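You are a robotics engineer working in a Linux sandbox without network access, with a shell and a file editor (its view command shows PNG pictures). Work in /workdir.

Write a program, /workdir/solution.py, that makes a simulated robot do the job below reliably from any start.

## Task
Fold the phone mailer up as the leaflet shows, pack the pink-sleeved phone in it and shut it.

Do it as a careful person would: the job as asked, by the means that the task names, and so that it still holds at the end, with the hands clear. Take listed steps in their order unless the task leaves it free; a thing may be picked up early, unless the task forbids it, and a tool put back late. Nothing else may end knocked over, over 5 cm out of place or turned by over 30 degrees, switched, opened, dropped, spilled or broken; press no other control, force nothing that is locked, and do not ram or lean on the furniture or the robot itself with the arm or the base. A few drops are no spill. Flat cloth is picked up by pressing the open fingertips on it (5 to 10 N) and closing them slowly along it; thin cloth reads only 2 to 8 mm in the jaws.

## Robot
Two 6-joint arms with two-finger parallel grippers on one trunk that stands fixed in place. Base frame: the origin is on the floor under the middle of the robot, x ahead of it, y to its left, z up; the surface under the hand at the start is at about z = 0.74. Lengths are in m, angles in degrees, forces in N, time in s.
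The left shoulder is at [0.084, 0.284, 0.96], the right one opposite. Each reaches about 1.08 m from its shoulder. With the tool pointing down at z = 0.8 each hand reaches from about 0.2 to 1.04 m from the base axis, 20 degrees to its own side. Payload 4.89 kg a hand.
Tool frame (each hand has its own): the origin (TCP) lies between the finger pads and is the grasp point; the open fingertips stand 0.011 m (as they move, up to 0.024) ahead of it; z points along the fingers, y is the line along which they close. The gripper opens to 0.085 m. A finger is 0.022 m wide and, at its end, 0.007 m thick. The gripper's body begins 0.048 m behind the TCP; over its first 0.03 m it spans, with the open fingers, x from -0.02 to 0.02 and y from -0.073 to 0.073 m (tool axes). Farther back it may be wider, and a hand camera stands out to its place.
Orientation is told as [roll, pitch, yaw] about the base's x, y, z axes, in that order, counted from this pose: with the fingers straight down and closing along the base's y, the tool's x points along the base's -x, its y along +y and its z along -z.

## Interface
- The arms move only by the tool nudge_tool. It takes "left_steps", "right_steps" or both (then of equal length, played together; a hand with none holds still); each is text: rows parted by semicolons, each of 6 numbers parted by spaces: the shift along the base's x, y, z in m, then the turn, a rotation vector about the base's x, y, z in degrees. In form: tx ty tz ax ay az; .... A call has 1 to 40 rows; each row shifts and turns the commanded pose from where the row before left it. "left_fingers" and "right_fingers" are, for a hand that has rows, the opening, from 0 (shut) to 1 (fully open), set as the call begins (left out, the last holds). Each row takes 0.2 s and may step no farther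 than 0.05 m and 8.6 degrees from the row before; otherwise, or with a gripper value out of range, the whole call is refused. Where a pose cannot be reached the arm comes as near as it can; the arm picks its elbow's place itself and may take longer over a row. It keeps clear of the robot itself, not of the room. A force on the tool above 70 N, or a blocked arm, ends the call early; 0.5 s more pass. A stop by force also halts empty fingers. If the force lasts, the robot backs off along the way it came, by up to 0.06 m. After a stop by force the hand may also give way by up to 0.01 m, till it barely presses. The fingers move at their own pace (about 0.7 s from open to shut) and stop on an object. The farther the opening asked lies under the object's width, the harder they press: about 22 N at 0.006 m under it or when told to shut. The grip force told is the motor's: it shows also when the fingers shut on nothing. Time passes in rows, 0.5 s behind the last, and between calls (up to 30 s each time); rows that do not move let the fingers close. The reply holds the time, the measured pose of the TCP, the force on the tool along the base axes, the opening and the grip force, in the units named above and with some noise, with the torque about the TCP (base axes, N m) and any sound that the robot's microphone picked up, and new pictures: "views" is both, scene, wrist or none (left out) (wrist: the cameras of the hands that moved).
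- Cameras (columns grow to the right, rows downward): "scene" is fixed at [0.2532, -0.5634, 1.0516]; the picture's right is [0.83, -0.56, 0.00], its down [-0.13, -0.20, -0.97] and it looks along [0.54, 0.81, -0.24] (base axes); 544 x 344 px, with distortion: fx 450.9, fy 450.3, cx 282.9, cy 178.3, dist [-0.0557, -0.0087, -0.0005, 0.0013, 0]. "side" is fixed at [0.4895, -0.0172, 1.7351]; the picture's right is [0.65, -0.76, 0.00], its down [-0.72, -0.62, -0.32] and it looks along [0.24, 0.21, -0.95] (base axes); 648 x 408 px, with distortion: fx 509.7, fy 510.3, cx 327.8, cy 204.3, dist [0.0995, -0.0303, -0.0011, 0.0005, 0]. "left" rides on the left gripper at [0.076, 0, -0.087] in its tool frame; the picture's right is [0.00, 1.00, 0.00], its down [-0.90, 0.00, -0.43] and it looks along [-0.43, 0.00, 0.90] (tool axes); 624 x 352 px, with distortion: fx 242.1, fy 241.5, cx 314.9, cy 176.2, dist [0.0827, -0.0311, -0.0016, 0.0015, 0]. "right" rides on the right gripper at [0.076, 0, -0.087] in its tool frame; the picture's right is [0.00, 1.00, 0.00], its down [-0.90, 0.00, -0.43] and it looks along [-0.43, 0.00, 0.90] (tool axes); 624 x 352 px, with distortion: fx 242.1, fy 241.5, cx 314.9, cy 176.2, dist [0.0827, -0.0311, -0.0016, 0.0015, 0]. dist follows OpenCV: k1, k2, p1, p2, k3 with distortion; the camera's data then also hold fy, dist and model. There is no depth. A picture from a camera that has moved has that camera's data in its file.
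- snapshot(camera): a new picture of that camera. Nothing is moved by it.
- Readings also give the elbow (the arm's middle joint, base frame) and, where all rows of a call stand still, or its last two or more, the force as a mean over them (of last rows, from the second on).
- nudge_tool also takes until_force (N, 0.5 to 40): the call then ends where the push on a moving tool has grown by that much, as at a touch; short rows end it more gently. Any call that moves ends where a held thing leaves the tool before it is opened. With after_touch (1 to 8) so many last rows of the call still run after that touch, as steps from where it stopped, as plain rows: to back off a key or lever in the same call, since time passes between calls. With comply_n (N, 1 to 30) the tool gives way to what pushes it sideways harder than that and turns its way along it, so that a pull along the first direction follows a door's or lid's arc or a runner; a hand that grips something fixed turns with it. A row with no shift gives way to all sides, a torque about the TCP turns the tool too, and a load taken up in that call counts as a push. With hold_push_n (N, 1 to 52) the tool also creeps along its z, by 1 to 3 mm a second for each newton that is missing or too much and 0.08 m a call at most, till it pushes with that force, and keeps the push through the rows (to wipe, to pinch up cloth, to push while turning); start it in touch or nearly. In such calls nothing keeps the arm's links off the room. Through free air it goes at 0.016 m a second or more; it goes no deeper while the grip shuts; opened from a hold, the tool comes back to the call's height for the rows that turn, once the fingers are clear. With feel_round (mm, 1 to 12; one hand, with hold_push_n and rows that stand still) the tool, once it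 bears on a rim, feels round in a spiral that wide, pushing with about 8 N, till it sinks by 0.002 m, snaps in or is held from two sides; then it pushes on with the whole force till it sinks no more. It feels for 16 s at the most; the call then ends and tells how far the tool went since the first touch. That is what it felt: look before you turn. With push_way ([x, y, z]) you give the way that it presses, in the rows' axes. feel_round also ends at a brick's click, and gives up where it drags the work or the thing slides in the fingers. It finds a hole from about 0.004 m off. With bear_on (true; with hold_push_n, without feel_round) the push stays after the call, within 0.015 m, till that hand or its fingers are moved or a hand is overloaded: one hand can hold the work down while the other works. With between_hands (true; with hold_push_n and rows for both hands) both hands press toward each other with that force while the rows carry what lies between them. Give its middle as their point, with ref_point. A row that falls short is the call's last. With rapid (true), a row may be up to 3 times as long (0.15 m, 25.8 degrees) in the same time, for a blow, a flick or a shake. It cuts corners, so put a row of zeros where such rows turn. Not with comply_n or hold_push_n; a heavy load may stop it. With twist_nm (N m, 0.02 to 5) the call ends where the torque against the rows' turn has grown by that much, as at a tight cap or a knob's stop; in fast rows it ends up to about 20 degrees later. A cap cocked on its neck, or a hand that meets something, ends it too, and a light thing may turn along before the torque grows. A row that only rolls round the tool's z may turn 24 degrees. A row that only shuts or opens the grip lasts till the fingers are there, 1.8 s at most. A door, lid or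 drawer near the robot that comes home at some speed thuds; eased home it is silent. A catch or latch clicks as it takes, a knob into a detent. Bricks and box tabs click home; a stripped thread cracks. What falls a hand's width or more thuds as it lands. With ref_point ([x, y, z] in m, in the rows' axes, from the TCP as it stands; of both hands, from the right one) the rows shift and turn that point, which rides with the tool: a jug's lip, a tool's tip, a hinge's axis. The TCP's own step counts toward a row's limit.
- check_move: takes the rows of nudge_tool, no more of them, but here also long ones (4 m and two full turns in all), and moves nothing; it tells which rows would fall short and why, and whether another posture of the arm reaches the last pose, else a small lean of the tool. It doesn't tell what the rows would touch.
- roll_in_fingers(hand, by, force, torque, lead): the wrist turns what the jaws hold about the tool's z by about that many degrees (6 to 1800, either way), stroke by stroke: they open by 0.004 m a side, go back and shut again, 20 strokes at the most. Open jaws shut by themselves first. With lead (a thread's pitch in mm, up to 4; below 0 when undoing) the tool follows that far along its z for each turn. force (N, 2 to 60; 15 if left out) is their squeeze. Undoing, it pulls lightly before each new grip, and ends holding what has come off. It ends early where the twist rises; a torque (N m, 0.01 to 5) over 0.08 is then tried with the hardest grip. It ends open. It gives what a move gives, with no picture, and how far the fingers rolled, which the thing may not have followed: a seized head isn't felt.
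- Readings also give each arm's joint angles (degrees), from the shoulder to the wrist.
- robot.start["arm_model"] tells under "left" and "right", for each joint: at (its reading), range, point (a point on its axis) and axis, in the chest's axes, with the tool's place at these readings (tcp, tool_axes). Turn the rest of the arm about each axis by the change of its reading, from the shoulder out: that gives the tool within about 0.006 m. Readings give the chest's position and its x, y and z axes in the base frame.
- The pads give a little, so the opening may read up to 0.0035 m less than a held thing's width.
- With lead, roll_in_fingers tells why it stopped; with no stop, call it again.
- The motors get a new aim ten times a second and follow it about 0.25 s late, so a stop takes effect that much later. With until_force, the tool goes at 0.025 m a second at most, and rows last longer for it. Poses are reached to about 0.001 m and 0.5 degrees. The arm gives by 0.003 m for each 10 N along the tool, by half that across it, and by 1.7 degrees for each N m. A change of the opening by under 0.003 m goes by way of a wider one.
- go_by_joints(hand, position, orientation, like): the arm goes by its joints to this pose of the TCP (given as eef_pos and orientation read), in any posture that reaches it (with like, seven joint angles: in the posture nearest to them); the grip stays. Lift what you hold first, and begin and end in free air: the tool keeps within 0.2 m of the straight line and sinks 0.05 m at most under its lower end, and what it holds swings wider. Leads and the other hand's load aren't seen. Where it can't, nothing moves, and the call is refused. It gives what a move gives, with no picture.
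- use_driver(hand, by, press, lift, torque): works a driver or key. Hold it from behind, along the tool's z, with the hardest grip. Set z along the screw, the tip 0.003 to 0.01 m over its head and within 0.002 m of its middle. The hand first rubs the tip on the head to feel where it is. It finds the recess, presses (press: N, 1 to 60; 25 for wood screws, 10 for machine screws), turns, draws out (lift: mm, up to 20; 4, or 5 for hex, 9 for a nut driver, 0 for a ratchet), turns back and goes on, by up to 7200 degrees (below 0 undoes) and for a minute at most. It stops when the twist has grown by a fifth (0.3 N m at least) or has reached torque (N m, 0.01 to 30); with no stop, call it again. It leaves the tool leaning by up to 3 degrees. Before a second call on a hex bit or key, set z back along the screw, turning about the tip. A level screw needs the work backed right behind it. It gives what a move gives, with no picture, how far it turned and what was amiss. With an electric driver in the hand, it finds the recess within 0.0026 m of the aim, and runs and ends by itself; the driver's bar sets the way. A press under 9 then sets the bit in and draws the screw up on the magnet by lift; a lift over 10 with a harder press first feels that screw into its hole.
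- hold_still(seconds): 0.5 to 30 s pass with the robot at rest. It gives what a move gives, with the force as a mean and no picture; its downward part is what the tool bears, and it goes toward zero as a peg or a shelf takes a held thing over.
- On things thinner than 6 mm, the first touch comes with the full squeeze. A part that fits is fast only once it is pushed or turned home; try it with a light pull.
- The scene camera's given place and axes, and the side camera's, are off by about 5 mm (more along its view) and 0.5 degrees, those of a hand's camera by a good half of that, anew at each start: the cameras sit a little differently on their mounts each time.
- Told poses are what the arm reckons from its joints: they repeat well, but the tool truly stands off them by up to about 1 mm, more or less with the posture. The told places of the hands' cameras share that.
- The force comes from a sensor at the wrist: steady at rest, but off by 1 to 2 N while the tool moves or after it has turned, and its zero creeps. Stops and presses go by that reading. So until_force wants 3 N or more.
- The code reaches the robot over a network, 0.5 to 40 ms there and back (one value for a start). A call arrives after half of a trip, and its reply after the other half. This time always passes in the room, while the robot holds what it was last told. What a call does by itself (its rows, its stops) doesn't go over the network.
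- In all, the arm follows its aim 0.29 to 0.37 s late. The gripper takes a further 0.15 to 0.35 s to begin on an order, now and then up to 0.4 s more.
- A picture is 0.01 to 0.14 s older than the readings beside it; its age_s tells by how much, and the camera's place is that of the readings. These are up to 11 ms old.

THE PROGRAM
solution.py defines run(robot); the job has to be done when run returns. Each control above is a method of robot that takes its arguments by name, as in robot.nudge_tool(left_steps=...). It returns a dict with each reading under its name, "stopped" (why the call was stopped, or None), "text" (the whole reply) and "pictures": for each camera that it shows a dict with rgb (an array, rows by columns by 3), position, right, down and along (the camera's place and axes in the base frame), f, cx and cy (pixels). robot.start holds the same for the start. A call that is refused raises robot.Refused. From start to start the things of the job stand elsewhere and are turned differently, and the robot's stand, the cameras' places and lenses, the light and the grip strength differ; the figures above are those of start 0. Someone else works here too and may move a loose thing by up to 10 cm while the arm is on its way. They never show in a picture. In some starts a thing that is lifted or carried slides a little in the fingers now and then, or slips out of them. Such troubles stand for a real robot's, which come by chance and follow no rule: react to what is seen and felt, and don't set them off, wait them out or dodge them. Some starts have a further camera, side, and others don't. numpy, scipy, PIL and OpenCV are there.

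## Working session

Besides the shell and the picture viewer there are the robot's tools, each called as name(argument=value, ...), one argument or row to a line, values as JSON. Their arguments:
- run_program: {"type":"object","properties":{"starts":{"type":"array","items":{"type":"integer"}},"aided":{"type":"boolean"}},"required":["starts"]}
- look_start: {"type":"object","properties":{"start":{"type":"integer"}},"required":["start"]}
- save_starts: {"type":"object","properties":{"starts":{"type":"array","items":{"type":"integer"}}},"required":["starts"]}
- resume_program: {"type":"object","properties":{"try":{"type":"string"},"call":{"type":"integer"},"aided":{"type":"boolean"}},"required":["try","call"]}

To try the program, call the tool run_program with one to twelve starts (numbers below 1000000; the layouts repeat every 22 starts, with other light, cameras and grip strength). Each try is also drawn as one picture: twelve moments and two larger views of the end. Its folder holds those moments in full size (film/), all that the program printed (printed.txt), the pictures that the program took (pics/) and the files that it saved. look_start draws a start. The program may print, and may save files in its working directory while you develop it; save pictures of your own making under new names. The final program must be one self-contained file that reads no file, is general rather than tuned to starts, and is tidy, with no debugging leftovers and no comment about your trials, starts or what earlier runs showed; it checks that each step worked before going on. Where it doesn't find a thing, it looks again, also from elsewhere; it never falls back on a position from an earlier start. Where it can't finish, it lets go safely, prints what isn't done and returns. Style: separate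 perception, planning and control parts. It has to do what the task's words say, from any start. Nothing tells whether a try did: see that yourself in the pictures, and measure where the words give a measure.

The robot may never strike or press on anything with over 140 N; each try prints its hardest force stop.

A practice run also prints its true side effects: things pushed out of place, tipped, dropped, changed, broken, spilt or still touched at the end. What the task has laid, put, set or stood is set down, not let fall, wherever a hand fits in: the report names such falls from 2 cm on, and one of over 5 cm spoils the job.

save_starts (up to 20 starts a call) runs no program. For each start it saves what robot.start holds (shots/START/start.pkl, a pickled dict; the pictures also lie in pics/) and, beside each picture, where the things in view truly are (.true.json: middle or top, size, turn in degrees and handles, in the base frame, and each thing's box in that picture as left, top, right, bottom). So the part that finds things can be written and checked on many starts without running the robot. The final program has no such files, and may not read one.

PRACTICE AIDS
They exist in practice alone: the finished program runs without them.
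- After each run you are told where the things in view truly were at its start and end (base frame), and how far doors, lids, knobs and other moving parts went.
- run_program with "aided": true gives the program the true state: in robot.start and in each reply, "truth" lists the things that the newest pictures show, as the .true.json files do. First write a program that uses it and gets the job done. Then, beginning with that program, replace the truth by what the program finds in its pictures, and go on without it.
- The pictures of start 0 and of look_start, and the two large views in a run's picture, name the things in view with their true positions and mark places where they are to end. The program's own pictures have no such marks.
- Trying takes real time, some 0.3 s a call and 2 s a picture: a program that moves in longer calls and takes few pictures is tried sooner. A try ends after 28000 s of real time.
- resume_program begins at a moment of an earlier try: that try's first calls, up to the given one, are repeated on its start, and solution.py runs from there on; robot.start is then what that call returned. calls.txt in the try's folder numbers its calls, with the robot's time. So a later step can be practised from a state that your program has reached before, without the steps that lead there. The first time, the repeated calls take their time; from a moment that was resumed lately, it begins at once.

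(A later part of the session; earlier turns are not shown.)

View /workdir/tmp/ends057.png

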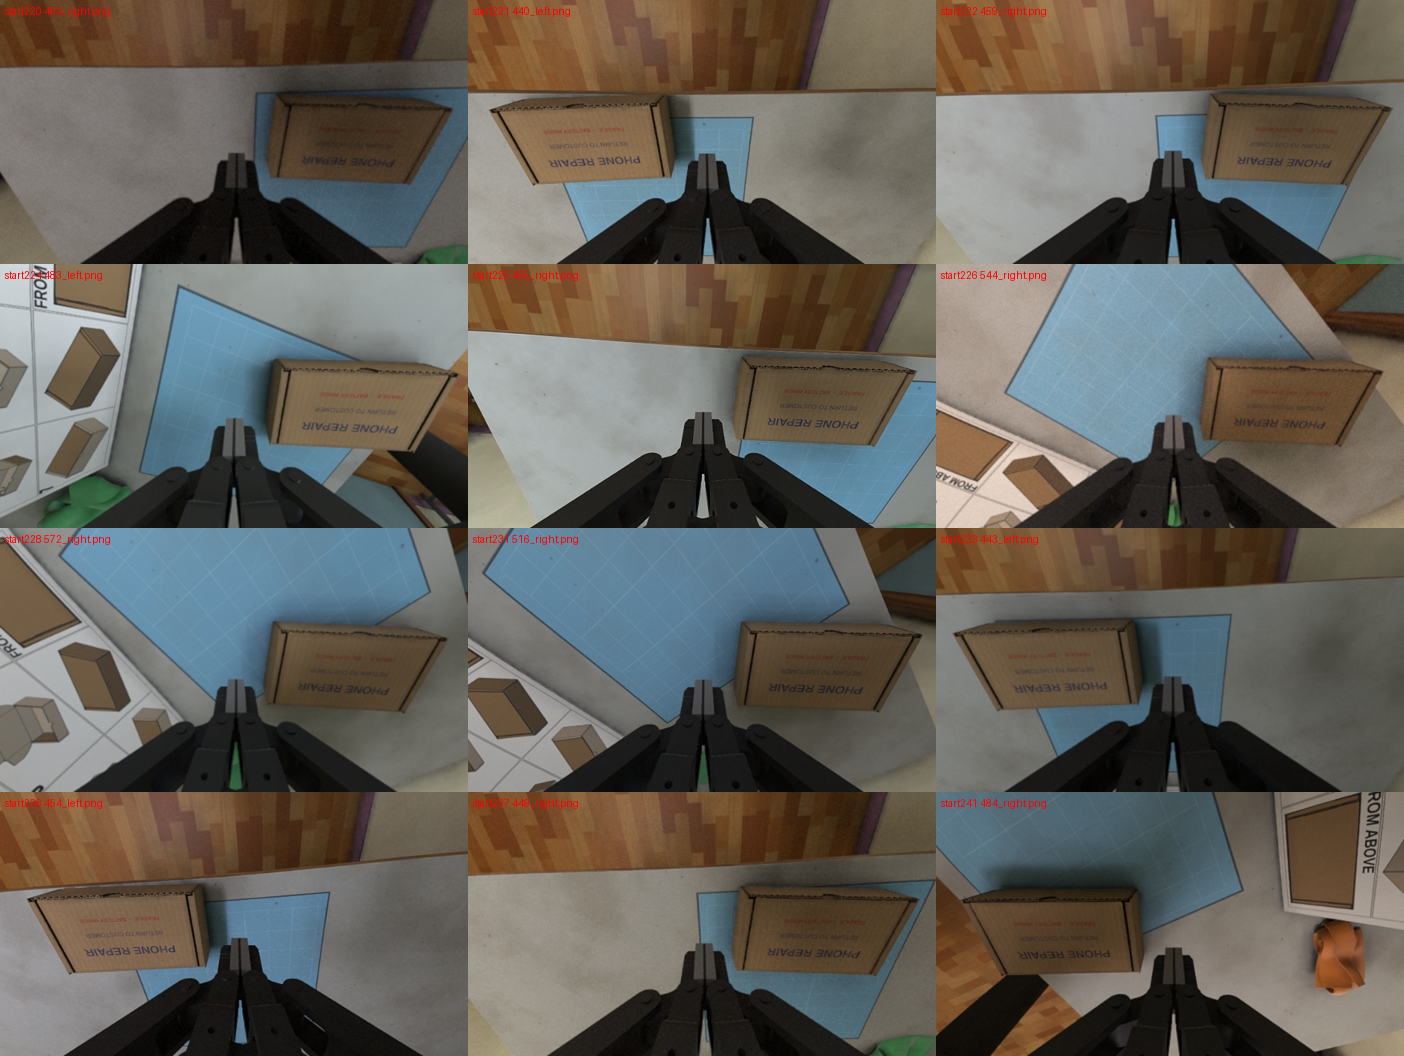

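View /workdir/runs/057_start241/film.png

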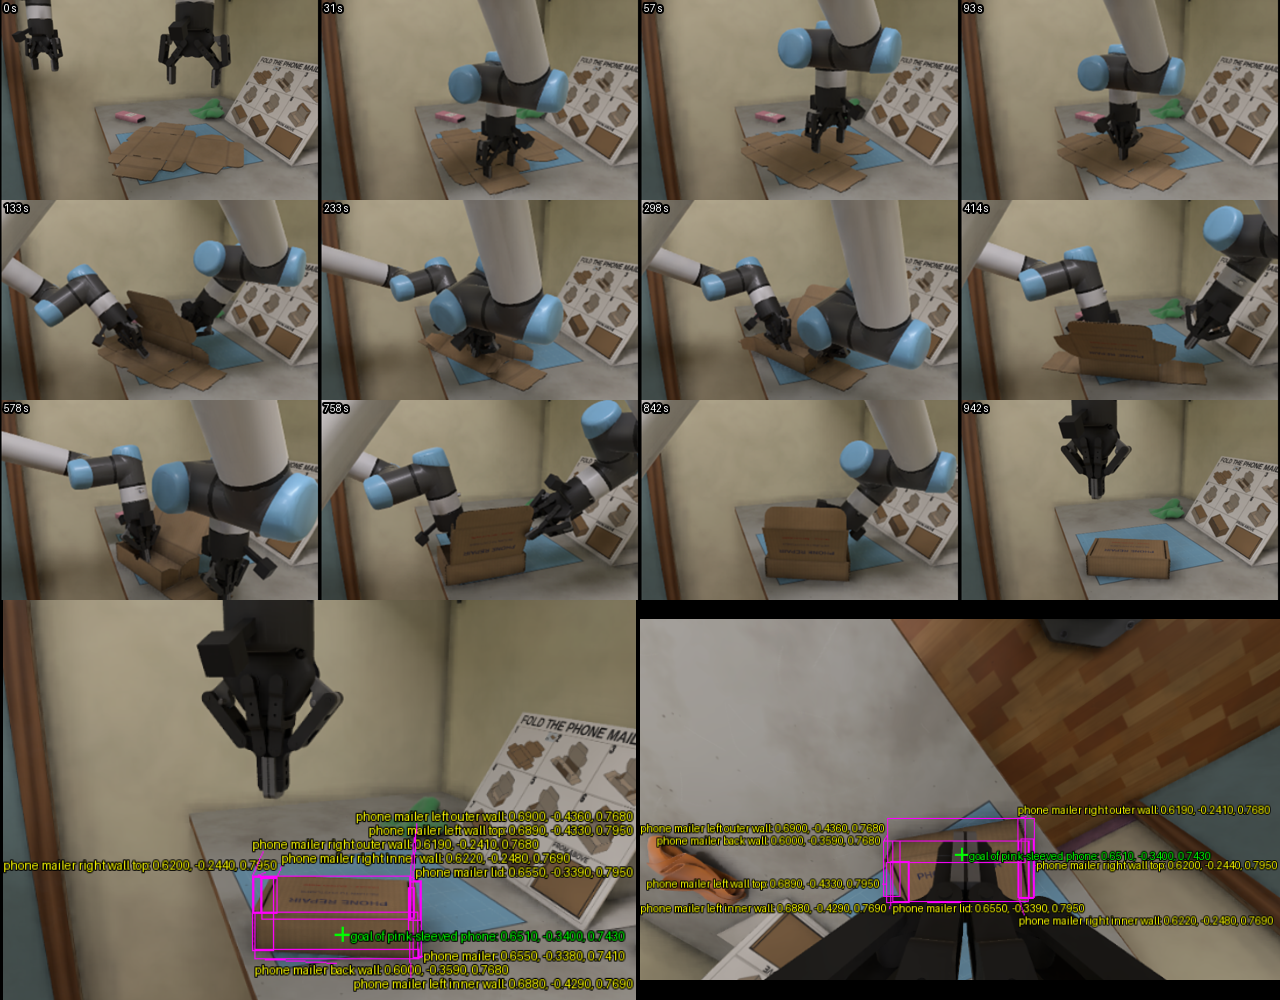

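run_program(
  starts=[223,227,229,230,232,234,235,238,239,240],
)

```text
start 223: the program ran to its end; ended at 824 s after 400 calls; force stops 0; side effects: none; picture: runs/058_start223/film.png
truly, at the start (base frame, m): phone mailer middle [0.745, -0.055, 0.741], turned -77.0 degrees; pink-sleeved phone middle [0.694, 0.408, 0.75], turned 115.0 degrees; phone mailer inside top [0.749, -0.054, 0.743], turned -77.0 degrees; phone mailer right front ear middle [0.691, -0.197, 0.741], turned to -0.0 degrees (shut 90.0, open 0.0); phone mailer front wall middle [0.662, -0.074, 0.741], turned to 0.0 degrees (shut 90.0, open 0.0); phone mailer right outer wall middle [0.774, -0.182, 0.741], turned to -0.0 degrees (shut 90.0, open 0.0); phone mailer right wall top middle [0.781, -0.211, 0.741], turned to 0.0 degrees (shut 90.0, open 0.0); phone mailer right inner wall middle [0.788, -0.239, 0.741], turned to 0.0 degrees (shut 90.0, open 0.0); phone mailer left front ear middle [0.635, 0.049, 0.741], turned to -0.0 degrees (shut 90.0, open 0.0); phone mailer left inner wall middle [0.703, 0.129, 0.741], turned to 0.0 degrees (shut 90.0, open 0.0); phone mailer right back ear middle [0.855, -0.159, 0.741], turned to 0.0 degrees (shut 90.0, open 0.0); phone mailer left wall top middle [0.709, 0.101, 0.741], turned to 0.0 degrees (shut 90.0, open 0.0); phone mailer back wall middle [0.829, -0.036, 0.741], turned to -0.0 degrees (shut 90.0, open 0.0); phone mailer left outer wall middle [0.716, 0.072, 0.741], turned to -0.0 degrees (shut 90.0, open 0.0)
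truly, at the end (base frame, m): phone mailer middle [0.662, -0.063, 0.741], turned -90.0 degrees; pink-sleeved phone middle [0.658, -0.066, 0.753], turned -180.0 degrees; phone mailer inside top [0.666, -0.063, 0.743], turned -90.0 degrees; phone mailer right front ear middle [0.629, -0.163, 0.767], turned to 89.5 degrees (shut 90.0, open 0.0); phone mailer right wall top middle [0.663, -0.163, 0.795], turned to 89.3 degrees (shut 90.0, open 0.0); phone mailer front wall middle [0.602, -0.063, 0.768], turned to 88.9 degrees (shut 90.0, open 0.0); phone mailer tuck flap middle [0.605, -0.063, 0.77], turned to 90.2 degrees (shut 90.0, open 0.0); phone mailer right lid wing middle [0.661, -0.151, 0.775], turned to 100.4 degrees (shut 90.0, open 0.0); phone mailer right outer wall middle [0.663, -0.166, 0.768], turned to 89.5 degrees (shut 90.0, open 0.0); phone mailer right inner wall middle [0.663, -0.159, 0.769], turned to 90.0 degrees (shut 90.0, open 0.0); phone mailer lid middle [0.662, -0.063, 0.794], turned to 89.3 degrees (shut 90.0, open 0.0); phone mailer left front ear middle [0.627, 0.037, 0.767], turned to 89.5 degrees (shut 90.0, open 0.0); phone mailer right back ear middle [0.695, -0.162, 0.766], turned to 89.5 degrees (shut 90.0, open 0.0); phone mailer left wall top middle [0.661, 0.038, 0.795], turned to 87.8 degrees (shut 90.0, open 0.0); phone mailer left outer wall middle [0.661, 0.041, 0.768], turned to 89.5 degrees (shut 90.0, open 0.0); phone mailer left lid wing middle [0.66, 0.026, 0.775], turned to 100.4 degrees (shut 90.0, open 0.0)
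truly, parts that move: phone mailer right front ear turns from 90 (shut) to 0 (open) degrees: -0 at the start, -48.7 to 161.6 on the way, 89.5 at the end; phone mailer front wall turns from 90 (shut) to 0 (open) degrees: 0 at the start, 0 to 151.7 on the way, 88.9 at the end; phone mailer right outer wall turns from 90 (shut) to 0 (open) degrees: -0 at the start, -0 to 90.7 on the way, 89.5 at the end; phone mailer right wall top turns from 90 (shut) to 0 (open) degrees: 0 at the start, -0.1 to 98.8 on the way, 89.3 at the end; phone mailer right inner wall turns from 90 (shut) to 0 (open) degrees: 0 at the start, 0 to 106.7 on the way, 90 at the end; phone mailer left front ear turns from 90 (shut) to 0 (open) degrees: -0 at the start, -48.7 to 160.4 on the way, 89.5 at the end; phone mailer left inner wall turns from 90 (shut) to 0 (open) degrees: 0 at the start, 0 to 108.7 on the way, 91.4 at the end; phone mailer right back ear turns from 90 (shut) to 0 (open) degrees: 0 at the start, -49.3 to 161.5 on the way, 89.5 at the end
The phone is packed and the mailer is shut.

start 227: the program ran to its end; ended at 841 s after 421 calls; force stops 0; side effects: none; picture: runs/058_start227/film.png
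truly, at the start (base frame, m): phone mailer middle [0.778, 0.25, 0.741], turned 151.0 degrees; pink-sleeved phone middle [0.699, 0.498, 0.75], turned 66.0 degrees; phone mailer inside top [0.776, 0.246, 0.743], turned 151.0 degrees; phone mailer right inner wall middle [0.613, 0.341, 0.741], turned to 0.0 degrees (shut 90.0, open 0.0); phone mailer tuck flap middle [0.658, 0.031, 0.741], turned to -0.0 degrees (shut 90.0, open 0.0); phone mailer right wall top middle [0.638, 0.327, 0.741], turned to 0.0 degrees (shut 90.0, open 0.0); phone mailer right outer wall middle [0.665, 0.313, 0.741], turned to -0.0 degrees (shut 90.0, open 0.0); phone mailer right front ear middle [0.709, 0.384, 0.741], turned to -0.0 degrees (shut 90.0, open 0.0); phone mailer lid middle [0.696, 0.101, 0.741], turned to -0.0 degrees (shut 90.0, open 0.0); phone mailer right back ear middle [0.627, 0.237, 0.741], turned to 0.0 degrees (shut 90.0, open 0.0); phone mailer left lid wing middle [0.793, 0.046, 0.741], turned to 0.0 degrees (shut 90.0, open 0.0); phone mailer right lid wing middle [0.598, 0.154, 0.741], turned to 0.0 degrees (shut 90.0, open 0.0); phone mailer back wall middle [0.737, 0.175, 0.741], turned to -0.0 degrees (shut 90.0, open 0.0); phone mailer left back ear middle [0.848, 0.115, 0.741], turned to 0.0 degrees (shut 90.0, open 0.0); phone mailer front wall middle [0.82, 0.324, 0.741], turned to 0.0 degrees (shut 90.0, open 0.0)
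truly, at the end (base frame, m): phone mailer middle [0.647, 0.127, 0.741], turned -102.0 degrees; pink-sleeved phone middle [0.645, 0.129, 0.753], turned -13.0 degrees; phone mailer inside top [0.65, 0.127, 0.743], turned -102.0 degrees; phone mailer tuck flap middle [0.591, 0.14, 0.771], turned to 90.9 degrees (shut 90.0, open 0.0); phone mailer front wall middle [0.588, 0.14, 0.768], turned to 88.5 degrees (shut 90.0, open 0.0); phone mailer left front ear middle [0.635, 0.232, 0.767], turned to 89.5 degrees (shut 90.0, open 0.0); phone mailer left wall top middle [0.668, 0.225, 0.795], turned to 88.2 degrees (shut 90.0, open 0.0); phone mailer lid middle [0.647, 0.127, 0.795], turned to 88.5 degrees (shut 90.0, open 0.0); phone mailer left lid wing middle [0.664, 0.214, 0.776], turned to 100.4 degrees (shut 90.0, open 0.0); phone mailer left inner wall middle [0.667, 0.222, 0.769], turned to 91.1 degrees (shut 90.0, open 0.0); phone mailer left outer wall middle [0.669, 0.228, 0.768], turned to 89.5 degrees (shut 90.0, open 0.0); phone mailer right front ear middle [0.592, 0.037, 0.767], turned to 89.6 degrees (shut 90.0, open 0.0); phone mailer right wall top middle [0.625, 0.03, 0.795], turned to 86.0 degrees (shut 90.0, open 0.0); phone mailer right lid wing middle [0.626, 0.041, 0.776], turned to 100.4 degrees (shut 90.0, open 0.0); phone mailer left back ear middle [0.7, 0.218, 0.766], turned to 89.5 degrees (shut 90.0, open 0.0); phone mailer right inner wall middle [0.626, 0.033, 0.769], turned to 93.2 degrees (shut 90.0, open 0.0)
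truly, parts that move: phone mailer right inner wall turns from 90 (shut) to 0 (open) degrees: 0 at the start, 0 to 109.8 on the way, 93.2 at the end; phone mailer tuck flap turns from 90 (shut) to 0 (open) degrees: -0 at the start, -0 to 110.5 on the way, 90.9 at the end; phone mailer right wall top turns from 90 (shut) to 0 (open) degrees: 0 at the start, -1 to 99.2 on the way, 86 at the end; phone mailer right outer wall turns from 90 (shut) to 0 (open) degrees: -0 at the start, -0.1 to 90.7 on the way, 89.5 at the end; phone mailer right front ear turns from 90 (shut) to 0 (open) degrees: -0 at the start, -39.4 to 162.1 on the way, 89.6 at the end; phone mailer lid turns from 90 (shut) to 0 (open) degrees: -0 at the start, -48.1 to 88.6 on the way, 88.5 at the end; phone mailer right back ear turns from 90 (shut) to 0 (open) degrees: 0 at the start, -49.4 to 159.5 on the way, 89.5 at the end; phone mailer left lid wing turns from 90 (shut) to 0 (open) degrees: 0 at the start, -0.2 to 172 on the way, 100.4 at the end
The phone is packed and the mailer is shut.

start 229: the program ran to its end; ended at 841 s after 402 calls; force stops 0; side effects: none; picture: runs/058_start229/film.png
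truly, at the start (base frame, m): phone mailer middle [0.719, 0.025, 0.741], turned -92.0 degrees; pink-sleeved phone middle [0.719, 0.349, 0.75], turned 103.0 degrees; phone mailer inside top [0.723, 0.025, 0.743], turned -92.0 degrees; phone mailer right front ear middle [0.63, -0.097, 0.741], turned to -0.0 degrees (shut 90.0, open 0.0); phone mailer right inner wall middle [0.711, -0.164, 0.741], turned to 0.0 degrees (shut 90.0, open 0.0); phone mailer right wall top middle [0.712, -0.134, 0.741], turned to 0.0 degrees (shut 90.0, open 0.0); phone mailer right outer wall middle [0.714, -0.105, 0.741], turned to -0.0 degrees (shut 90.0, open 0.0); phone mailer right back ear middle [0.798, -0.104, 0.741], turned to 0.0 degrees (shut 90.0, open 0.0); phone mailer left inner wall middle [0.727, 0.214, 0.741], turned to 0.0 degrees (shut 90.0, open 0.0); phone mailer front wall middle [0.634, 0.029, 0.741], turned to 0.0 degrees (shut 90.0, open 0.0); phone mailer left front ear middle [0.64, 0.155, 0.741], turned to -0.0 degrees (shut 90.0, open 0.0); phone mailer left wall top middle [0.726, 0.185, 0.741], turned to 0.0 degrees (shut 90.0, open 0.0); phone mailer left outer wall middle [0.725, 0.155, 0.741], turned to -0.0 degrees (shut 90.0, open 0.0); phone mailer back wall middle [0.805, 0.022, 0.741], turned to -0.0 degrees (shut 90.0, open 0.0); phone mailer right lid wing middle [0.885, -0.093, 0.741], turned to 0.0 degrees (shut 90.0, open 0.0); phone mailer left back ear middle [0.809, 0.147, 0.741], turned to 0.0 degrees (shut 90.0, open 0.0)
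truly, at the end (base frame, m): phone mailer middle [0.668, 0.044, 0.741], turned -95.0 degrees; pink-sleeved phone middle [0.667, 0.044, 0.753], turned 175.0 degrees; phone mailer inside top [0.672, 0.044, 0.743], turned -95.0 degrees; phone mailer left front ear middle [0.642, 0.146, 0.768], turned to 89.6 degrees (shut 90.0, open 0.0); phone mailer left wall top middle [0.676, 0.144, 0.795], turned to 89.5 degrees (shut 90.0, open 0.0); phone mailer front wall middle [0.608, 0.049, 0.768], turned to 88.1 degrees (shut 90.0, open 0.0); phone mailer tuck flap middle [0.612, 0.048, 0.77], turned to 90.1 degrees (shut 90.0, open 0.0); phone mailer left lid wing middle [0.674, 0.132, 0.775], turned to 100.3 degrees (shut 90.0, open 0.0); phone mailer right front ear middle [0.626, -0.053, 0.768], turned to 89.5 degrees (shut 90.0, open 0.0); phone mailer left outer wall middle [0.676, 0.147, 0.768], turned to 89.5 degrees (shut 90.0, open 0.0); phone mailer left inner wall middle [0.676, 0.14, 0.769], turned to 89.7 degrees (shut 90.0, open 0.0); phone mailer right wall top middle [0.66, -0.056, 0.795], turned to 88.2 degrees (shut 90.0, open 0.0); phone mailer lid middle [0.668, 0.044, 0.794], turned to 89.4 degrees (shut 90.0, open 0.0); phone mailer right outer wall middle [0.66, -0.059, 0.768], turned to 89.5 degrees (shut 90.0, open 0.0); phone mailer right lid wing middle [0.66, -0.044, 0.775], turned to 100.5 degrees (shut 90.0, open 0.0); phone mailer right inner wall middle [0.66, -0.052, 0.769], turned to 91.0 degrees (shut 90.0, open 0.0)
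truly, parts that move: phone mailer right front ear turns from 90 (shut) to 0 (open) degrees: -0 at the start, -38.6 to 162.2 on the way, 89.5 at the end; phone mailer right inner wall turns from 90 (shut) to 0 (open) degrees: 0 at the start, 0 to 109.7 on the way, 91 at the end; phone mailer right wall top turns from 90 (shut) to 0 (open) degrees: 0 at the start, 0 to 98.6 on the way, 88.2 at the end; phone mailer right outer wall turns from 90 (shut) to 0 (open) degrees: -0 at the start, -0 to 91 on the way, 89.5 at the end; phone mailer right back ear turns from 90 (shut) to 0 (open) degrees: 0 at the start, -55 to 161.1 on the way, 89.5 at the end; phone mailer left inner wall turns from 90 (shut) to 0 (open) degrees: 0 at the start, 0 to 98.9 on the way, 89.7 at the end; phone mailer front wall turns from 90 (shut) to 0 (open) degrees: 0 at the start, 0 to 149.1 on the way, 88.1 at the end; phone mailer left front ear turns from 90 (shut) to 0 (open) degrees: -0 at the start, -38.6 to 161.3 on the way, 89.6 at the end
The phone is packed and the mailer is shut.

start 230: the program crashed; ended at 1092 s after 664 calls; force stops 0; side effects: none; picture: runs/058_start230/film.png
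truly, at the start (base frame, m): phone mailer middle [0.745, 0.048, 0.741], turned -83.0 degrees; pink-sleeved phone middle [0.76, 0.317, 0.75], turned -111.0 degrees; phone mailer inside top [0.749, 0.048, 0.743], turned -83.0 degrees; phone mailer right front ear middle [0.678, -0.088, 0.741], turned to -0.0 degrees (shut 90.0, open 0.0); phone mailer right inner wall middle [0.769, -0.14, 0.741], turned to 0.0 degrees (shut 90.0, open 0.0); phone mailer right wall top middle [0.765, -0.111, 0.741], turned to 0.0 degrees (shut 90.0, open 0.0); phone mailer right outer wall middle [0.762, -0.081, 0.741], turned to -0.0 degrees (shut 90.0, open 0.0); phone mailer front wall middle [0.661, 0.037, 0.741], turned to 0.0 degrees (shut 90.0, open 0.0); phone mailer right back ear middle [0.845, -0.067, 0.741], turned to 0.0 degrees (shut 90.0, open 0.0); phone mailer left inner wall middle [0.722, 0.235, 0.741], turned to 0.0 degrees (shut 90.0, open 0.0); phone mailer left wall top middle [0.725, 0.206, 0.741], turned to 0.0 degrees (shut 90.0, open 0.0); phone mailer back wall middle [0.83, 0.059, 0.741], turned to -0.0 degrees (shut 90.0, open 0.0); phone mailer left front ear middle [0.646, 0.162, 0.741], turned to -0.0 degrees (shut 90.0, open 0.0); phone mailer left outer wall middle [0.729, 0.177, 0.741], turned to -0.0 degrees (shut 90.0, open 0.0); phone mailer right lid wing middle [0.929, -0.041, 0.741], turned to 0.0 degrees (shut 90.0, open 0.0); phone mailer left back ear middle [0.813, 0.183, 0.741], turned to 0.0 degrees (shut 90.0, open 0.0)
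truly, at the end (base frame, m): phone mailer middle [0.665, -0.013, 0.741], turned -93.0 degrees; pink-sleeved phone middle [0.667, 0.036, 0.782], turned 177.0 degrees; phone mailer inside top [0.669, -0.013, 0.743], turned -93.0 degrees; phone mailer left wall top middle [0.671, 0.087, 0.795], turned to 88.6 degrees (shut 90.0, open 0.0); phone mailer left lid wing middle [0.745, 0.071, 0.855], turned to 101.1 degrees (shut 90.0, open 0.0); phone mailer left front ear middle [0.638, 0.089, 0.767], turned to 89.5 degrees (shut 90.0, open 0.0); phone mailer left outer wall middle [0.671, 0.09, 0.768], turned to 89.4 degrees (shut 90.0, open 0.0); phone mailer left inner wall middle [0.671, 0.083, 0.769], turned to 90.6 degrees (shut 90.0, open 0.0); phone mailer left back ear middle [0.706, 0.085, 0.769], turned to 89.5 degrees (shut 90.0, open 0.0); phone mailer front wall middle [0.606, -0.01, 0.768], turned to 89.8 degrees (shut 90.0, open 0.0); phone mailer tuck flap middle [0.775, -0.019, 0.918], turned to 44.9 degrees (shut 90.0, open 0.0); phone mailer lid middle [0.756, -0.018, 0.845], turned to -21.7 degrees (shut 90.0, open 0.0); phone mailer back wall middle [0.727, -0.016, 0.768], turned to 84.3 degrees (shut 90.0, open 0.0); phone mailer right lid wing middle [0.735, -0.105, 0.855], turned to 101.1 degrees (shut 90.0, open 0.0); phone mailer right wall top middle [0.66, -0.113, 0.795], turned to 87.1 degrees (shut 90.0, open 0.0); phone mailer right front ear middle [0.627, -0.111, 0.767], turned to 89.5 degrees (shut 90.0, open 0.0)
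truly, parts that move: phone mailer right front ear turns from 90 (shut) to 0 (open) degrees: -0 at the start, -43.5 to 160.9 on the way, 89.5 at the end; phone mailer right inner wall turns from 90 (shut) to 0 (open) degrees: 0 at the start, 0 to 109.9 on the way, 92.1 at the end; phone mailer right wall top turns from 90 (shut) to 0 (open) degrees: 0 at the start, -0.6 to 98.5 on the way, 87.1 at the end; phone mailer right outer wall turns from 90 (shut) to 0 (open) degrees: -0 at the start, -0.1 to 90.8 on the way, 89.4 at the end; phone mailer front wall turns from 90 (shut) to 0 (open) degrees: 0 at the start, 0 to 150.4 on the way, 89.8 at the end; phone mailer right back ear turns from 90 (shut) to 0 (open) degrees: 0 at the start, -49.7 to 163.3 on the way, 89.5 at the end; phone mailer left inner wall turns from 90 (shut) to 0 (open) degrees: 0 at the start, 0 to 99 on the way, 90.6 at the end; phone mailer left wall top turns from 90 (shut) to 0 (open) degrees: 0 at the start, -0.5 to 98.9 on the way, 88.6 at the end
Beginning a step again: the phone was not found.
Traceback (most recent call last):
  File "solution.py", line 1817, in attempt
    step()
    ~~~~^^
  File "solution.py", line 1781, in pack_phone
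    self.bring_phone(goal, self.box.axes @ vec(0, -25, 80))
    ~~~~~~~~~~~~~~~~^^^^^^^^^^^^^^^^^^^^^^^^^^^^^^^^^^^^^^^
  File "solution.py", line 1454, in bring_phone
    self.locate_phone([self.cameras.view('scene')])
    ~~~~~~~~~~~~~~~~~^^^^^^^^^^^^^^^^^^^^^^^^^^^^^^
  File "solution.py", line 1417, in locate_phone
    self.phone = self.seek(find, views, 'the phone')
                 ~~~~~~~~~^^^^^^^^^^^^^^^^^^^^^^^^^^
  File "solution.py", line 1362, in seek
    raise Trouble(f'{what} was not found')
<run_path>.Trouble: the phone was not found

During handling of the above exception, another exception occurred:

Traceback (most recent call last):
  File "solution.py", line 1848, in run
    job.attempt(todo[0][1])
    ~~~~~~~~~~~^^^^^^^^^^^^
  File "solution.py", line 1821, in attempt
    step()
    ~~~~^^
  File "solution.py", line 1781, in pack_phone
    self.bring_phone(goal, self.box.axes @ vec(0, -25, 80))
    ~~~~~~~~~~~~~~~~^^^^^^^^^^^^^^^^^^^^^^^^^^^^^^^^^^^^^^^
  File "solution.py", line 1452, in bring_phone
    self.phone = self.look_at_phone(self.phone.origin)
                                    ^^^^^^^^^^^^^^^^^
AttributeError: 'NoneType' object has no attribute 'origin'

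start 232: the program ran to its end; ended at 815 s after 398 calls; force stops 0; side effects: none; picture: runs/058_start232/film.png
truly, at the start (base frame, m): phone mailer middle [0.742, 0.014, 0.741], turned -109.0 degrees; pink-sleeved phone middle [0.818, 0.293, 0.75], turned -158.0 degrees; phone mailer inside top [0.746, 0.012, 0.743], turned -109.0 degrees; phone mailer left front ear middle [0.704, 0.16, 0.741], turned to -0.0 degrees (shut 90.0, open 0.0); phone mailer right front ear middle [0.621, -0.077, 0.741], turned to -0.0 degrees (shut 90.0, open 0.0); phone mailer right inner wall middle [0.679, -0.165, 0.741], turned to 0.0 degrees (shut 90.0, open 0.0); phone mailer right wall top middle [0.689, -0.137, 0.741], turned to 0.0 degrees (shut 90.0, open 0.0); phone mailer right outer wall middle [0.699, -0.109, 0.741], turned to -0.0 degrees (shut 90.0, open 0.0); phone mailer left inner wall middle [0.805, 0.192, 0.741], turned to 0.0 degrees (shut 90.0, open 0.0); phone mailer left wall top middle [0.795, 0.164, 0.741], turned to 0.0 degrees (shut 90.0, open 0.0); phone mailer front wall middle [0.661, 0.042, 0.741], turned to 0.0 degrees (shut 90.0, open 0.0); phone mailer left outer wall middle [0.785, 0.136, 0.741], turned to -0.0 degrees (shut 90.0, open 0.0); phone mailer right back ear middle [0.78, -0.133, 0.741], turned to 0.0 degrees (shut 90.0, open 0.0); phone mailer left back ear middle [0.863, 0.104, 0.741], turned to 0.0 degrees (shut 90.0, open 0.0); phone mailer back wall middle [0.823, -0.015, 0.741], turned to -0.0 degrees (shut 90.0, open 0.0); phone mailer right lid wing middle [0.866, -0.148, 0.741], turned to 0.0 degrees (shut 90.0, open 0.0)
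truly, at the end (base frame, m): phone mailer middle [0.663, -0.055, 0.741], turned -93.0 degrees; pink-sleeved phone middle [0.663, -0.058, 0.753], turned 177.0 degrees; phone mailer inside top [0.667, -0.055, 0.743], turned -93.0 degrees; phone mailer right front ear middle [0.624, -0.152, 0.767], turned to 89.7 degrees (shut 90.0, open 0.0); phone mailer right wall top middle [0.657, -0.155, 0.795], turned to 87.8 degrees (shut 90.0, open 0.0); phone mailer right lid wing middle [0.657, -0.143, 0.776], turned to 100.4 degrees (shut 90.0, open 0.0); phone mailer tuck flap middle [0.607, -0.051, 0.772], turned to 91.2 degrees (shut 90.0, open 0.0); phone mailer front wall middle [0.604, -0.051, 0.768], turned to 88.6 degrees (shut 90.0, open 0.0); phone mailer right outer wall middle [0.657, -0.158, 0.768], turned to 89.5 degrees (shut 90.0, open 0.0); phone mailer right inner wall middle [0.658, -0.151, 0.769], turned to 91.4 degrees (shut 90.0, open 0.0); phone mailer lid middle [0.663, -0.055, 0.795], turned to 88.2 degrees (shut 90.0, open 0.0); phone mailer left front ear middle [0.635, 0.047, 0.767], turned to 89.5 degrees (shut 90.0, open 0.0); phone mailer right back ear middle [0.69, -0.156, 0.766], turned to 89.7 degrees (shut 90.0, open 0.0); phone mailer left wall top middle [0.669, 0.046, 0.795], turned to 86.6 degrees (shut 90.0, open 0.0); phone mailer left lid wing middle [0.667, 0.034, 0.776], turned to 101.5 degrees (shut 90.0, open 0.0); phone mailer left outer wall middle [0.669, 0.049, 0.768], turned to 89.5 degrees (shut 90.0, open 0.0)
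truly, parts that move: phone mailer left front ear turns from 90 (shut) to 0 (open) degrees: -0 at the start, -39.1 to 162 on the way, 89.5 at the end; phone mailer right front ear turns from 90 (shut) to 0 (open) degrees: -0 at the start, -39.1 to 160.6 on the way, 89.7 at the end; phone mailer right inner wall turns from 90 (shut) to 0 (open) degrees: 0 at the start, 0 to 109.3 on the way, 91.4 at the end; phone mailer right wall top turns from 90 (shut) to 0 (open) degrees: 0 at the start, -0.4 to 98.5 on the way, 87.8 at the end; phone mailer right outer wall turns from 90 (shut) to 0 (open) degrees: -0 at the start, -0.1 to 90.7 on the way, 89.5 at the end; phone mailer left inner wall turns from 90 (shut) to 0 (open) degrees: 0 at the start, 0 to 108.5 on the way, 92.6 at the end; phone mailer left wall top turns from 90 (shut) to 0 (open) degrees: 0 at the start, -0.5 to 98.7 on the way, 86.6 at the end; phone mailer front wall turns from 90 (shut) to 0 (open) degrees: 0 at the start, 0 to 149.3 on the way, 88.6 at the end
The phone is packed and the mailer is shut.

start 234: the program ran to its end; ended at 851 s after 399 calls; force stops 0; side effects: none; picture: runs/058_start234/film.png
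truly, at the start (base frame, m): phone mailer middle [0.738, 0.037, 0.741], turned -88.0 degrees; pink-sleeved phone middle [0.75, 0.34, 0.75], turned 159.0 degrees; phone mailer inside top [0.742, 0.038, 0.743], turned -88.0 degrees; phone mailer right front ear middle [0.658, -0.091, 0.741], turned to -0.0 degrees (shut 90.0, open 0.0); phone mailer left inner wall middle [0.731, 0.227, 0.741], turned to 0.0 degrees (shut 90.0, open 0.0); phone mailer right inner wall middle [0.744, -0.152, 0.741], turned to 0.0 degrees (shut 90.0, open 0.0); phone mailer right wall top middle [0.743, -0.122, 0.741], turned to 0.0 degrees (shut 90.0, open 0.0); phone mailer right outer wall middle [0.742, -0.092, 0.741], turned to -0.0 degrees (shut 90.0, open 0.0); phone mailer left wall top middle [0.732, 0.197, 0.741], turned to 0.0 degrees (shut 90.0, open 0.0); phone mailer front wall middle [0.652, 0.034, 0.741], turned to 0.0 degrees (shut 90.0, open 0.0); phone mailer left outer wall middle [0.733, 0.167, 0.741], turned to -0.0 degrees (shut 90.0, open 0.0); phone mailer left front ear middle [0.649, 0.16, 0.741], turned to -0.0 degrees (shut 90.0, open 0.0); phone mailer left back ear middle [0.817, 0.166, 0.741], turned to 0.0 degrees (shut 90.0, open 0.0); phone mailer right back ear middle [0.826, -0.085, 0.741], turned to 0.0 degrees (shut 90.0, open 0.0); phone mailer left lid wing middle [0.905, 0.155, 0.741], turned to 0.0 degrees (shut 90.0, open 0.0); phone mailer back wall middle [0.823, 0.041, 0.741], turned to -0.0 degrees (shut 90.0, open 0.0)
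truly, at the end (base frame, m): phone mailer middle [0.662, 0.015, 0.741], turned -94.0 degrees; pink-sleeved phone middle [0.66, 0.015, 0.753], turned 176.0 degrees; phone mailer inside top [0.666, 0.014, 0.743], turned -94.0 degrees; phone mailer left front ear middle [0.636, 0.117, 0.767], turned to 89.5 degrees (shut 90.0, open 0.0); phone mailer right front ear middle [0.622, -0.083, 0.767], turned to 89.5 degrees (shut 90.0, open 0.0); phone mailer left wall top middle [0.669, 0.115, 0.795], turned to 87.4 degrees (shut 90.0, open 0.0); phone mailer right wall top middle [0.656, -0.085, 0.795], turned to 87.2 degrees (shut 90.0, open 0.0); phone mailer tuck flap middle [0.606, 0.019, 0.771], turned to 91.0 degrees (shut 90.0, open 0.0); phone mailer front wall middle [0.603, 0.019, 0.768], turned to 88.9 degrees (shut 90.0, open 0.0); phone mailer left lid wing middle [0.667, 0.103, 0.776], turned to 100.6 degrees (shut 90.0, open 0.0); phone mailer left outer wall middle [0.669, 0.118, 0.768], turned to 89.5 degrees (shut 90.0, open 0.0); phone mailer left inner wall middle [0.669, 0.111, 0.769], turned to 91.8 degrees (shut 90.0, open 0.0); phone mailer right lid wing middle [0.655, -0.073, 0.776], turned to 101.2 degrees (shut 90.0, open 0.0); phone mailer right outer wall middle [0.655, -0.089, 0.768], turned to 89.5 degrees (shut 90.0, open 0.0); phone mailer right inner wall middle [0.656, -0.081, 0.769], turned to 92.0 degrees (shut 90.0, open 0.0); phone mailer lid middle [0.662, 0.015, 0.794], turned to 88.6 degrees (shut 90.0, open 0.0)
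truly, parts that move: phone mailer right front ear turns from 90 (shut) to 0 (open) degrees: -0 at the start, -41.1 to 165.4 on the way, 89.5 at the end; phone mailer left inner wall turns from 90 (shut) to 0 (open) degrees: 0 at the start, 0 to 107.8 on the way, 91.8 at the end; phone mailer right inner wall turns from 90 (shut) to 0 (open) degrees: 0 at the start, 0 to 101.3 on the way, 92 at the end; phone mailer right wall top turns from 90 (shut) to 0 (open) degrees: 0 at the start, 0 to 98.9 on the way, 87.2 at the end; phone mailer right outer wall turns from 90 (shut) to 0 (open) degrees: -0 at the start, -0.1 to 90.8 on the way, 89.5 at the end; phone mailer left wall top turns from 90 (shut) to 0 (open) degrees: 0 at the start, -0.1 to 98.3 on the way, 87.4 at the end; phone mailer front wall turns from 90 (shut) to 0 (open) degrees: 0 at the start, 0 to 149.7 on the way, 88.9 at the end; phone mailer left outer wall turns from 90 (shut) to 0 (open) degrees: -0 at the start, -0.1 to 90.8 on the way, 89.5 at the end
The phone is packed and the mailer is shut.

start 235: the program ran to its end; ended at 812 s after 396 calls; force stops 0; side effects: none; picture: runs/058_start235/film.png
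truly, at the start (base frame, m): phone mailer middle [0.722, -0.026, 0.741], turned -77.0 degrees; pink-sleeved phone middle [0.868, 0.244, 0.75], turned -118.0 degrees; phone mailer inside top [0.726, -0.025, 0.743], turned -77.0 degrees; phone mailer right front ear middle [0.669, -0.168, 0.741], turned to -0.0 degrees (shut 90.0, open 0.0); phone mailer front wall middle [0.639, -0.045, 0.741], turned to 0.0 degrees (shut 90.0, open 0.0); phone mailer right outer wall middle [0.752, -0.152, 0.741], turned to -0.0 degrees (shut 90.0, open 0.0); phone mailer right wall top middle [0.759, -0.181, 0.741], turned to 0.0 degrees (shut 90.0, open 0.0); phone mailer right inner wall middle [0.766, -0.21, 0.741], turned to 0.0 degrees (shut 90.0, open 0.0); phone mailer left inner wall middle [0.678, 0.158, 0.741], turned to 0.0 degrees (shut 90.0, open 0.0); phone mailer left front ear middle [0.611, 0.077, 0.741], turned to -0.0 degrees (shut 90.0, open 0.0); phone mailer left wall top middle [0.685, 0.13, 0.741], turned to 0.0 degrees (shut 90.0, open 0.0); phone mailer left outer wall middle [0.692, 0.101, 0.741], turned to -0.0 degrees (shut 90.0, open 0.0); phone mailer right back ear middle [0.833, -0.129, 0.741], turned to 0.0 degrees (shut 90.0, open 0.0); phone mailer back wall middle [0.805, -0.006, 0.741], turned to -0.0 degrees (shut 90.0, open 0.0); phone mailer left back ear middle [0.775, 0.116, 0.741], turned to 0.0 degrees (shut 90.0, open 0.0); phone mailer left lid wing middle [0.863, 0.122, 0.741], turned to 0.0 degrees (shut 90.0, open 0.0)
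truly, at the end (base frame, m): phone mailer middle [0.654, -0.036, 0.741], turned -83.0 degrees; pink-sleeved phone middle [0.651, -0.039, 0.753], turned -173.0 degrees; phone mailer inside top [0.658, -0.036, 0.743], turned -83.0 degrees; phone mailer right front ear middle [0.632, -0.139, 0.768], turned to 89.5 degrees (shut 90.0, open 0.0); phone mailer front wall middle [0.594, -0.043, 0.768], turned to 88.2 degrees (shut 90.0, open 0.0); phone mailer right wall top middle [0.665, -0.136, 0.795], turned to 88.0 degrees (shut 90.0, open 0.0); phone mailer tuck flap middle [0.598, -0.042, 0.77], turned to 90.4 degrees (shut 90.0, open 0.0); phone mailer left front ear middle [0.609, 0.06, 0.768], turned to 89.6 degrees (shut 90.0, open 0.0); phone mailer left wall top middle [0.642, 0.064, 0.795], turned to 88.3 degrees (shut 90.0, open 0.0); phone mailer right lid wing middle [0.663, -0.124, 0.775], turned to 101.3 degrees (shut 90.0, open 0.0); phone mailer right outer wall middle [0.666, -0.139, 0.768], turned to 89.5 degrees (shut 90.0, open 0.0); phone mailer right inner wall middle [0.665, -0.132, 0.769], turned to 91.2 degrees (shut 90.0, open 0.0); phone mailer left outer wall middle [0.642, 0.067, 0.768], turned to 89.5 degrees (shut 90.0, open 0.0); phone mailer left lid wing middle [0.643, 0.052, 0.775], turned to 100.3 degrees (shut 90.0, open 0.0); phone mailer left inner wall middle [0.643, 0.06, 0.769], turned to 90.9 degrees (shut 90.0, open 0.0); phone mailer lid middle [0.654, -0.036, 0.794], turned to 89.1 degrees (shut 90.0, open 0.0)
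truly, parts that move: phone mailer right front ear turns from 90 (shut) to 0 (open) degrees: -0 at the start, -36.1 to 160.7 on the way, 89.5 at the end; phone mailer front wall turns from 90 (shut) to 0 (open) degrees: 0 at the start, 0 to 148.5 on the way, 88.2 at the end; phone mailer right outer wall turns from 90 (shut) to 0 (open) degrees: -0 at the start, -0 to 90.9 on the way, 89.5 at the end; phone mailer right wall top turns from 90 (shut) to 0 (open) degrees: 0 at the start, 0 to 99.1 on the way, 88 at the end; phone mailer right inner wall turns from 90 (shut) to 0 (open) degrees: 0 at the start, 0 to 107.9 on the way, 91.2 at the end; phone mailer left inner wall turns from 90 (shut) to 0 (open) degrees: 0 at the start, 0 to 108.8 on the way, 90.9 at the end; phone mailer left front ear turns from 90 (shut) to 0 (open) degrees: -0 at the start, -36.1 to 161.3 on the way, 89.6 at the end; phone mailer left wall top turns from 90 (shut) to 0 (open) degrees: 0 at the start, -0.7 to 99 on the way, 88.3 at the end
The phone is packed and the mailer is shut.

start 238: the program ran to its end; ended at 888 s after 429 calls; force stops 0; side effects: none; picture: runs/058_start238/film.png
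truly, at the start (base frame, m): phone mailer middle [0.766, 0.121, 0.741], turned -65.0 degrees; pink-sleeved phone middle [0.847, 0.35, 0.75], turned 137.0 degrees; phone mailer inside top [0.77, 0.123, 0.743], turned -65.0 degrees; phone mailer left inner wall middle [0.685, 0.292, 0.741], turned to 0.0 degrees (shut 90.0, open 0.0); phone mailer front wall middle [0.689, 0.084, 0.741], turned to 0.0 degrees (shut 90.0, open 0.0); phone mailer right front ear middle [0.744, -0.029, 0.741], turned to -0.0 degrees (shut 90.0, open 0.0); phone mailer left front ear middle [0.636, 0.198, 0.741], turned to -0.0 degrees (shut 90.0, open 0.0); phone mailer left wall top middle [0.697, 0.265, 0.741], turned to 0.0 degrees (shut 90.0, open 0.0); phone mailer left outer wall middle [0.71, 0.238, 0.741], turned to -0.0 degrees (shut 90.0, open 0.0); phone mailer right outer wall middle [0.822, 0.004, 0.741], turned to -0.0 degrees (shut 90.0, open 0.0); phone mailer right wall top middle [0.835, -0.023, 0.741], turned to 0.0 degrees (shut 90.0, open 0.0); phone mailer right inner wall middle [0.847, -0.05, 0.741], turned to 0.0 degrees (shut 90.0, open 0.0); phone mailer left back ear middle [0.788, 0.271, 0.741], turned to 0.0 degrees (shut 90.0, open 0.0)
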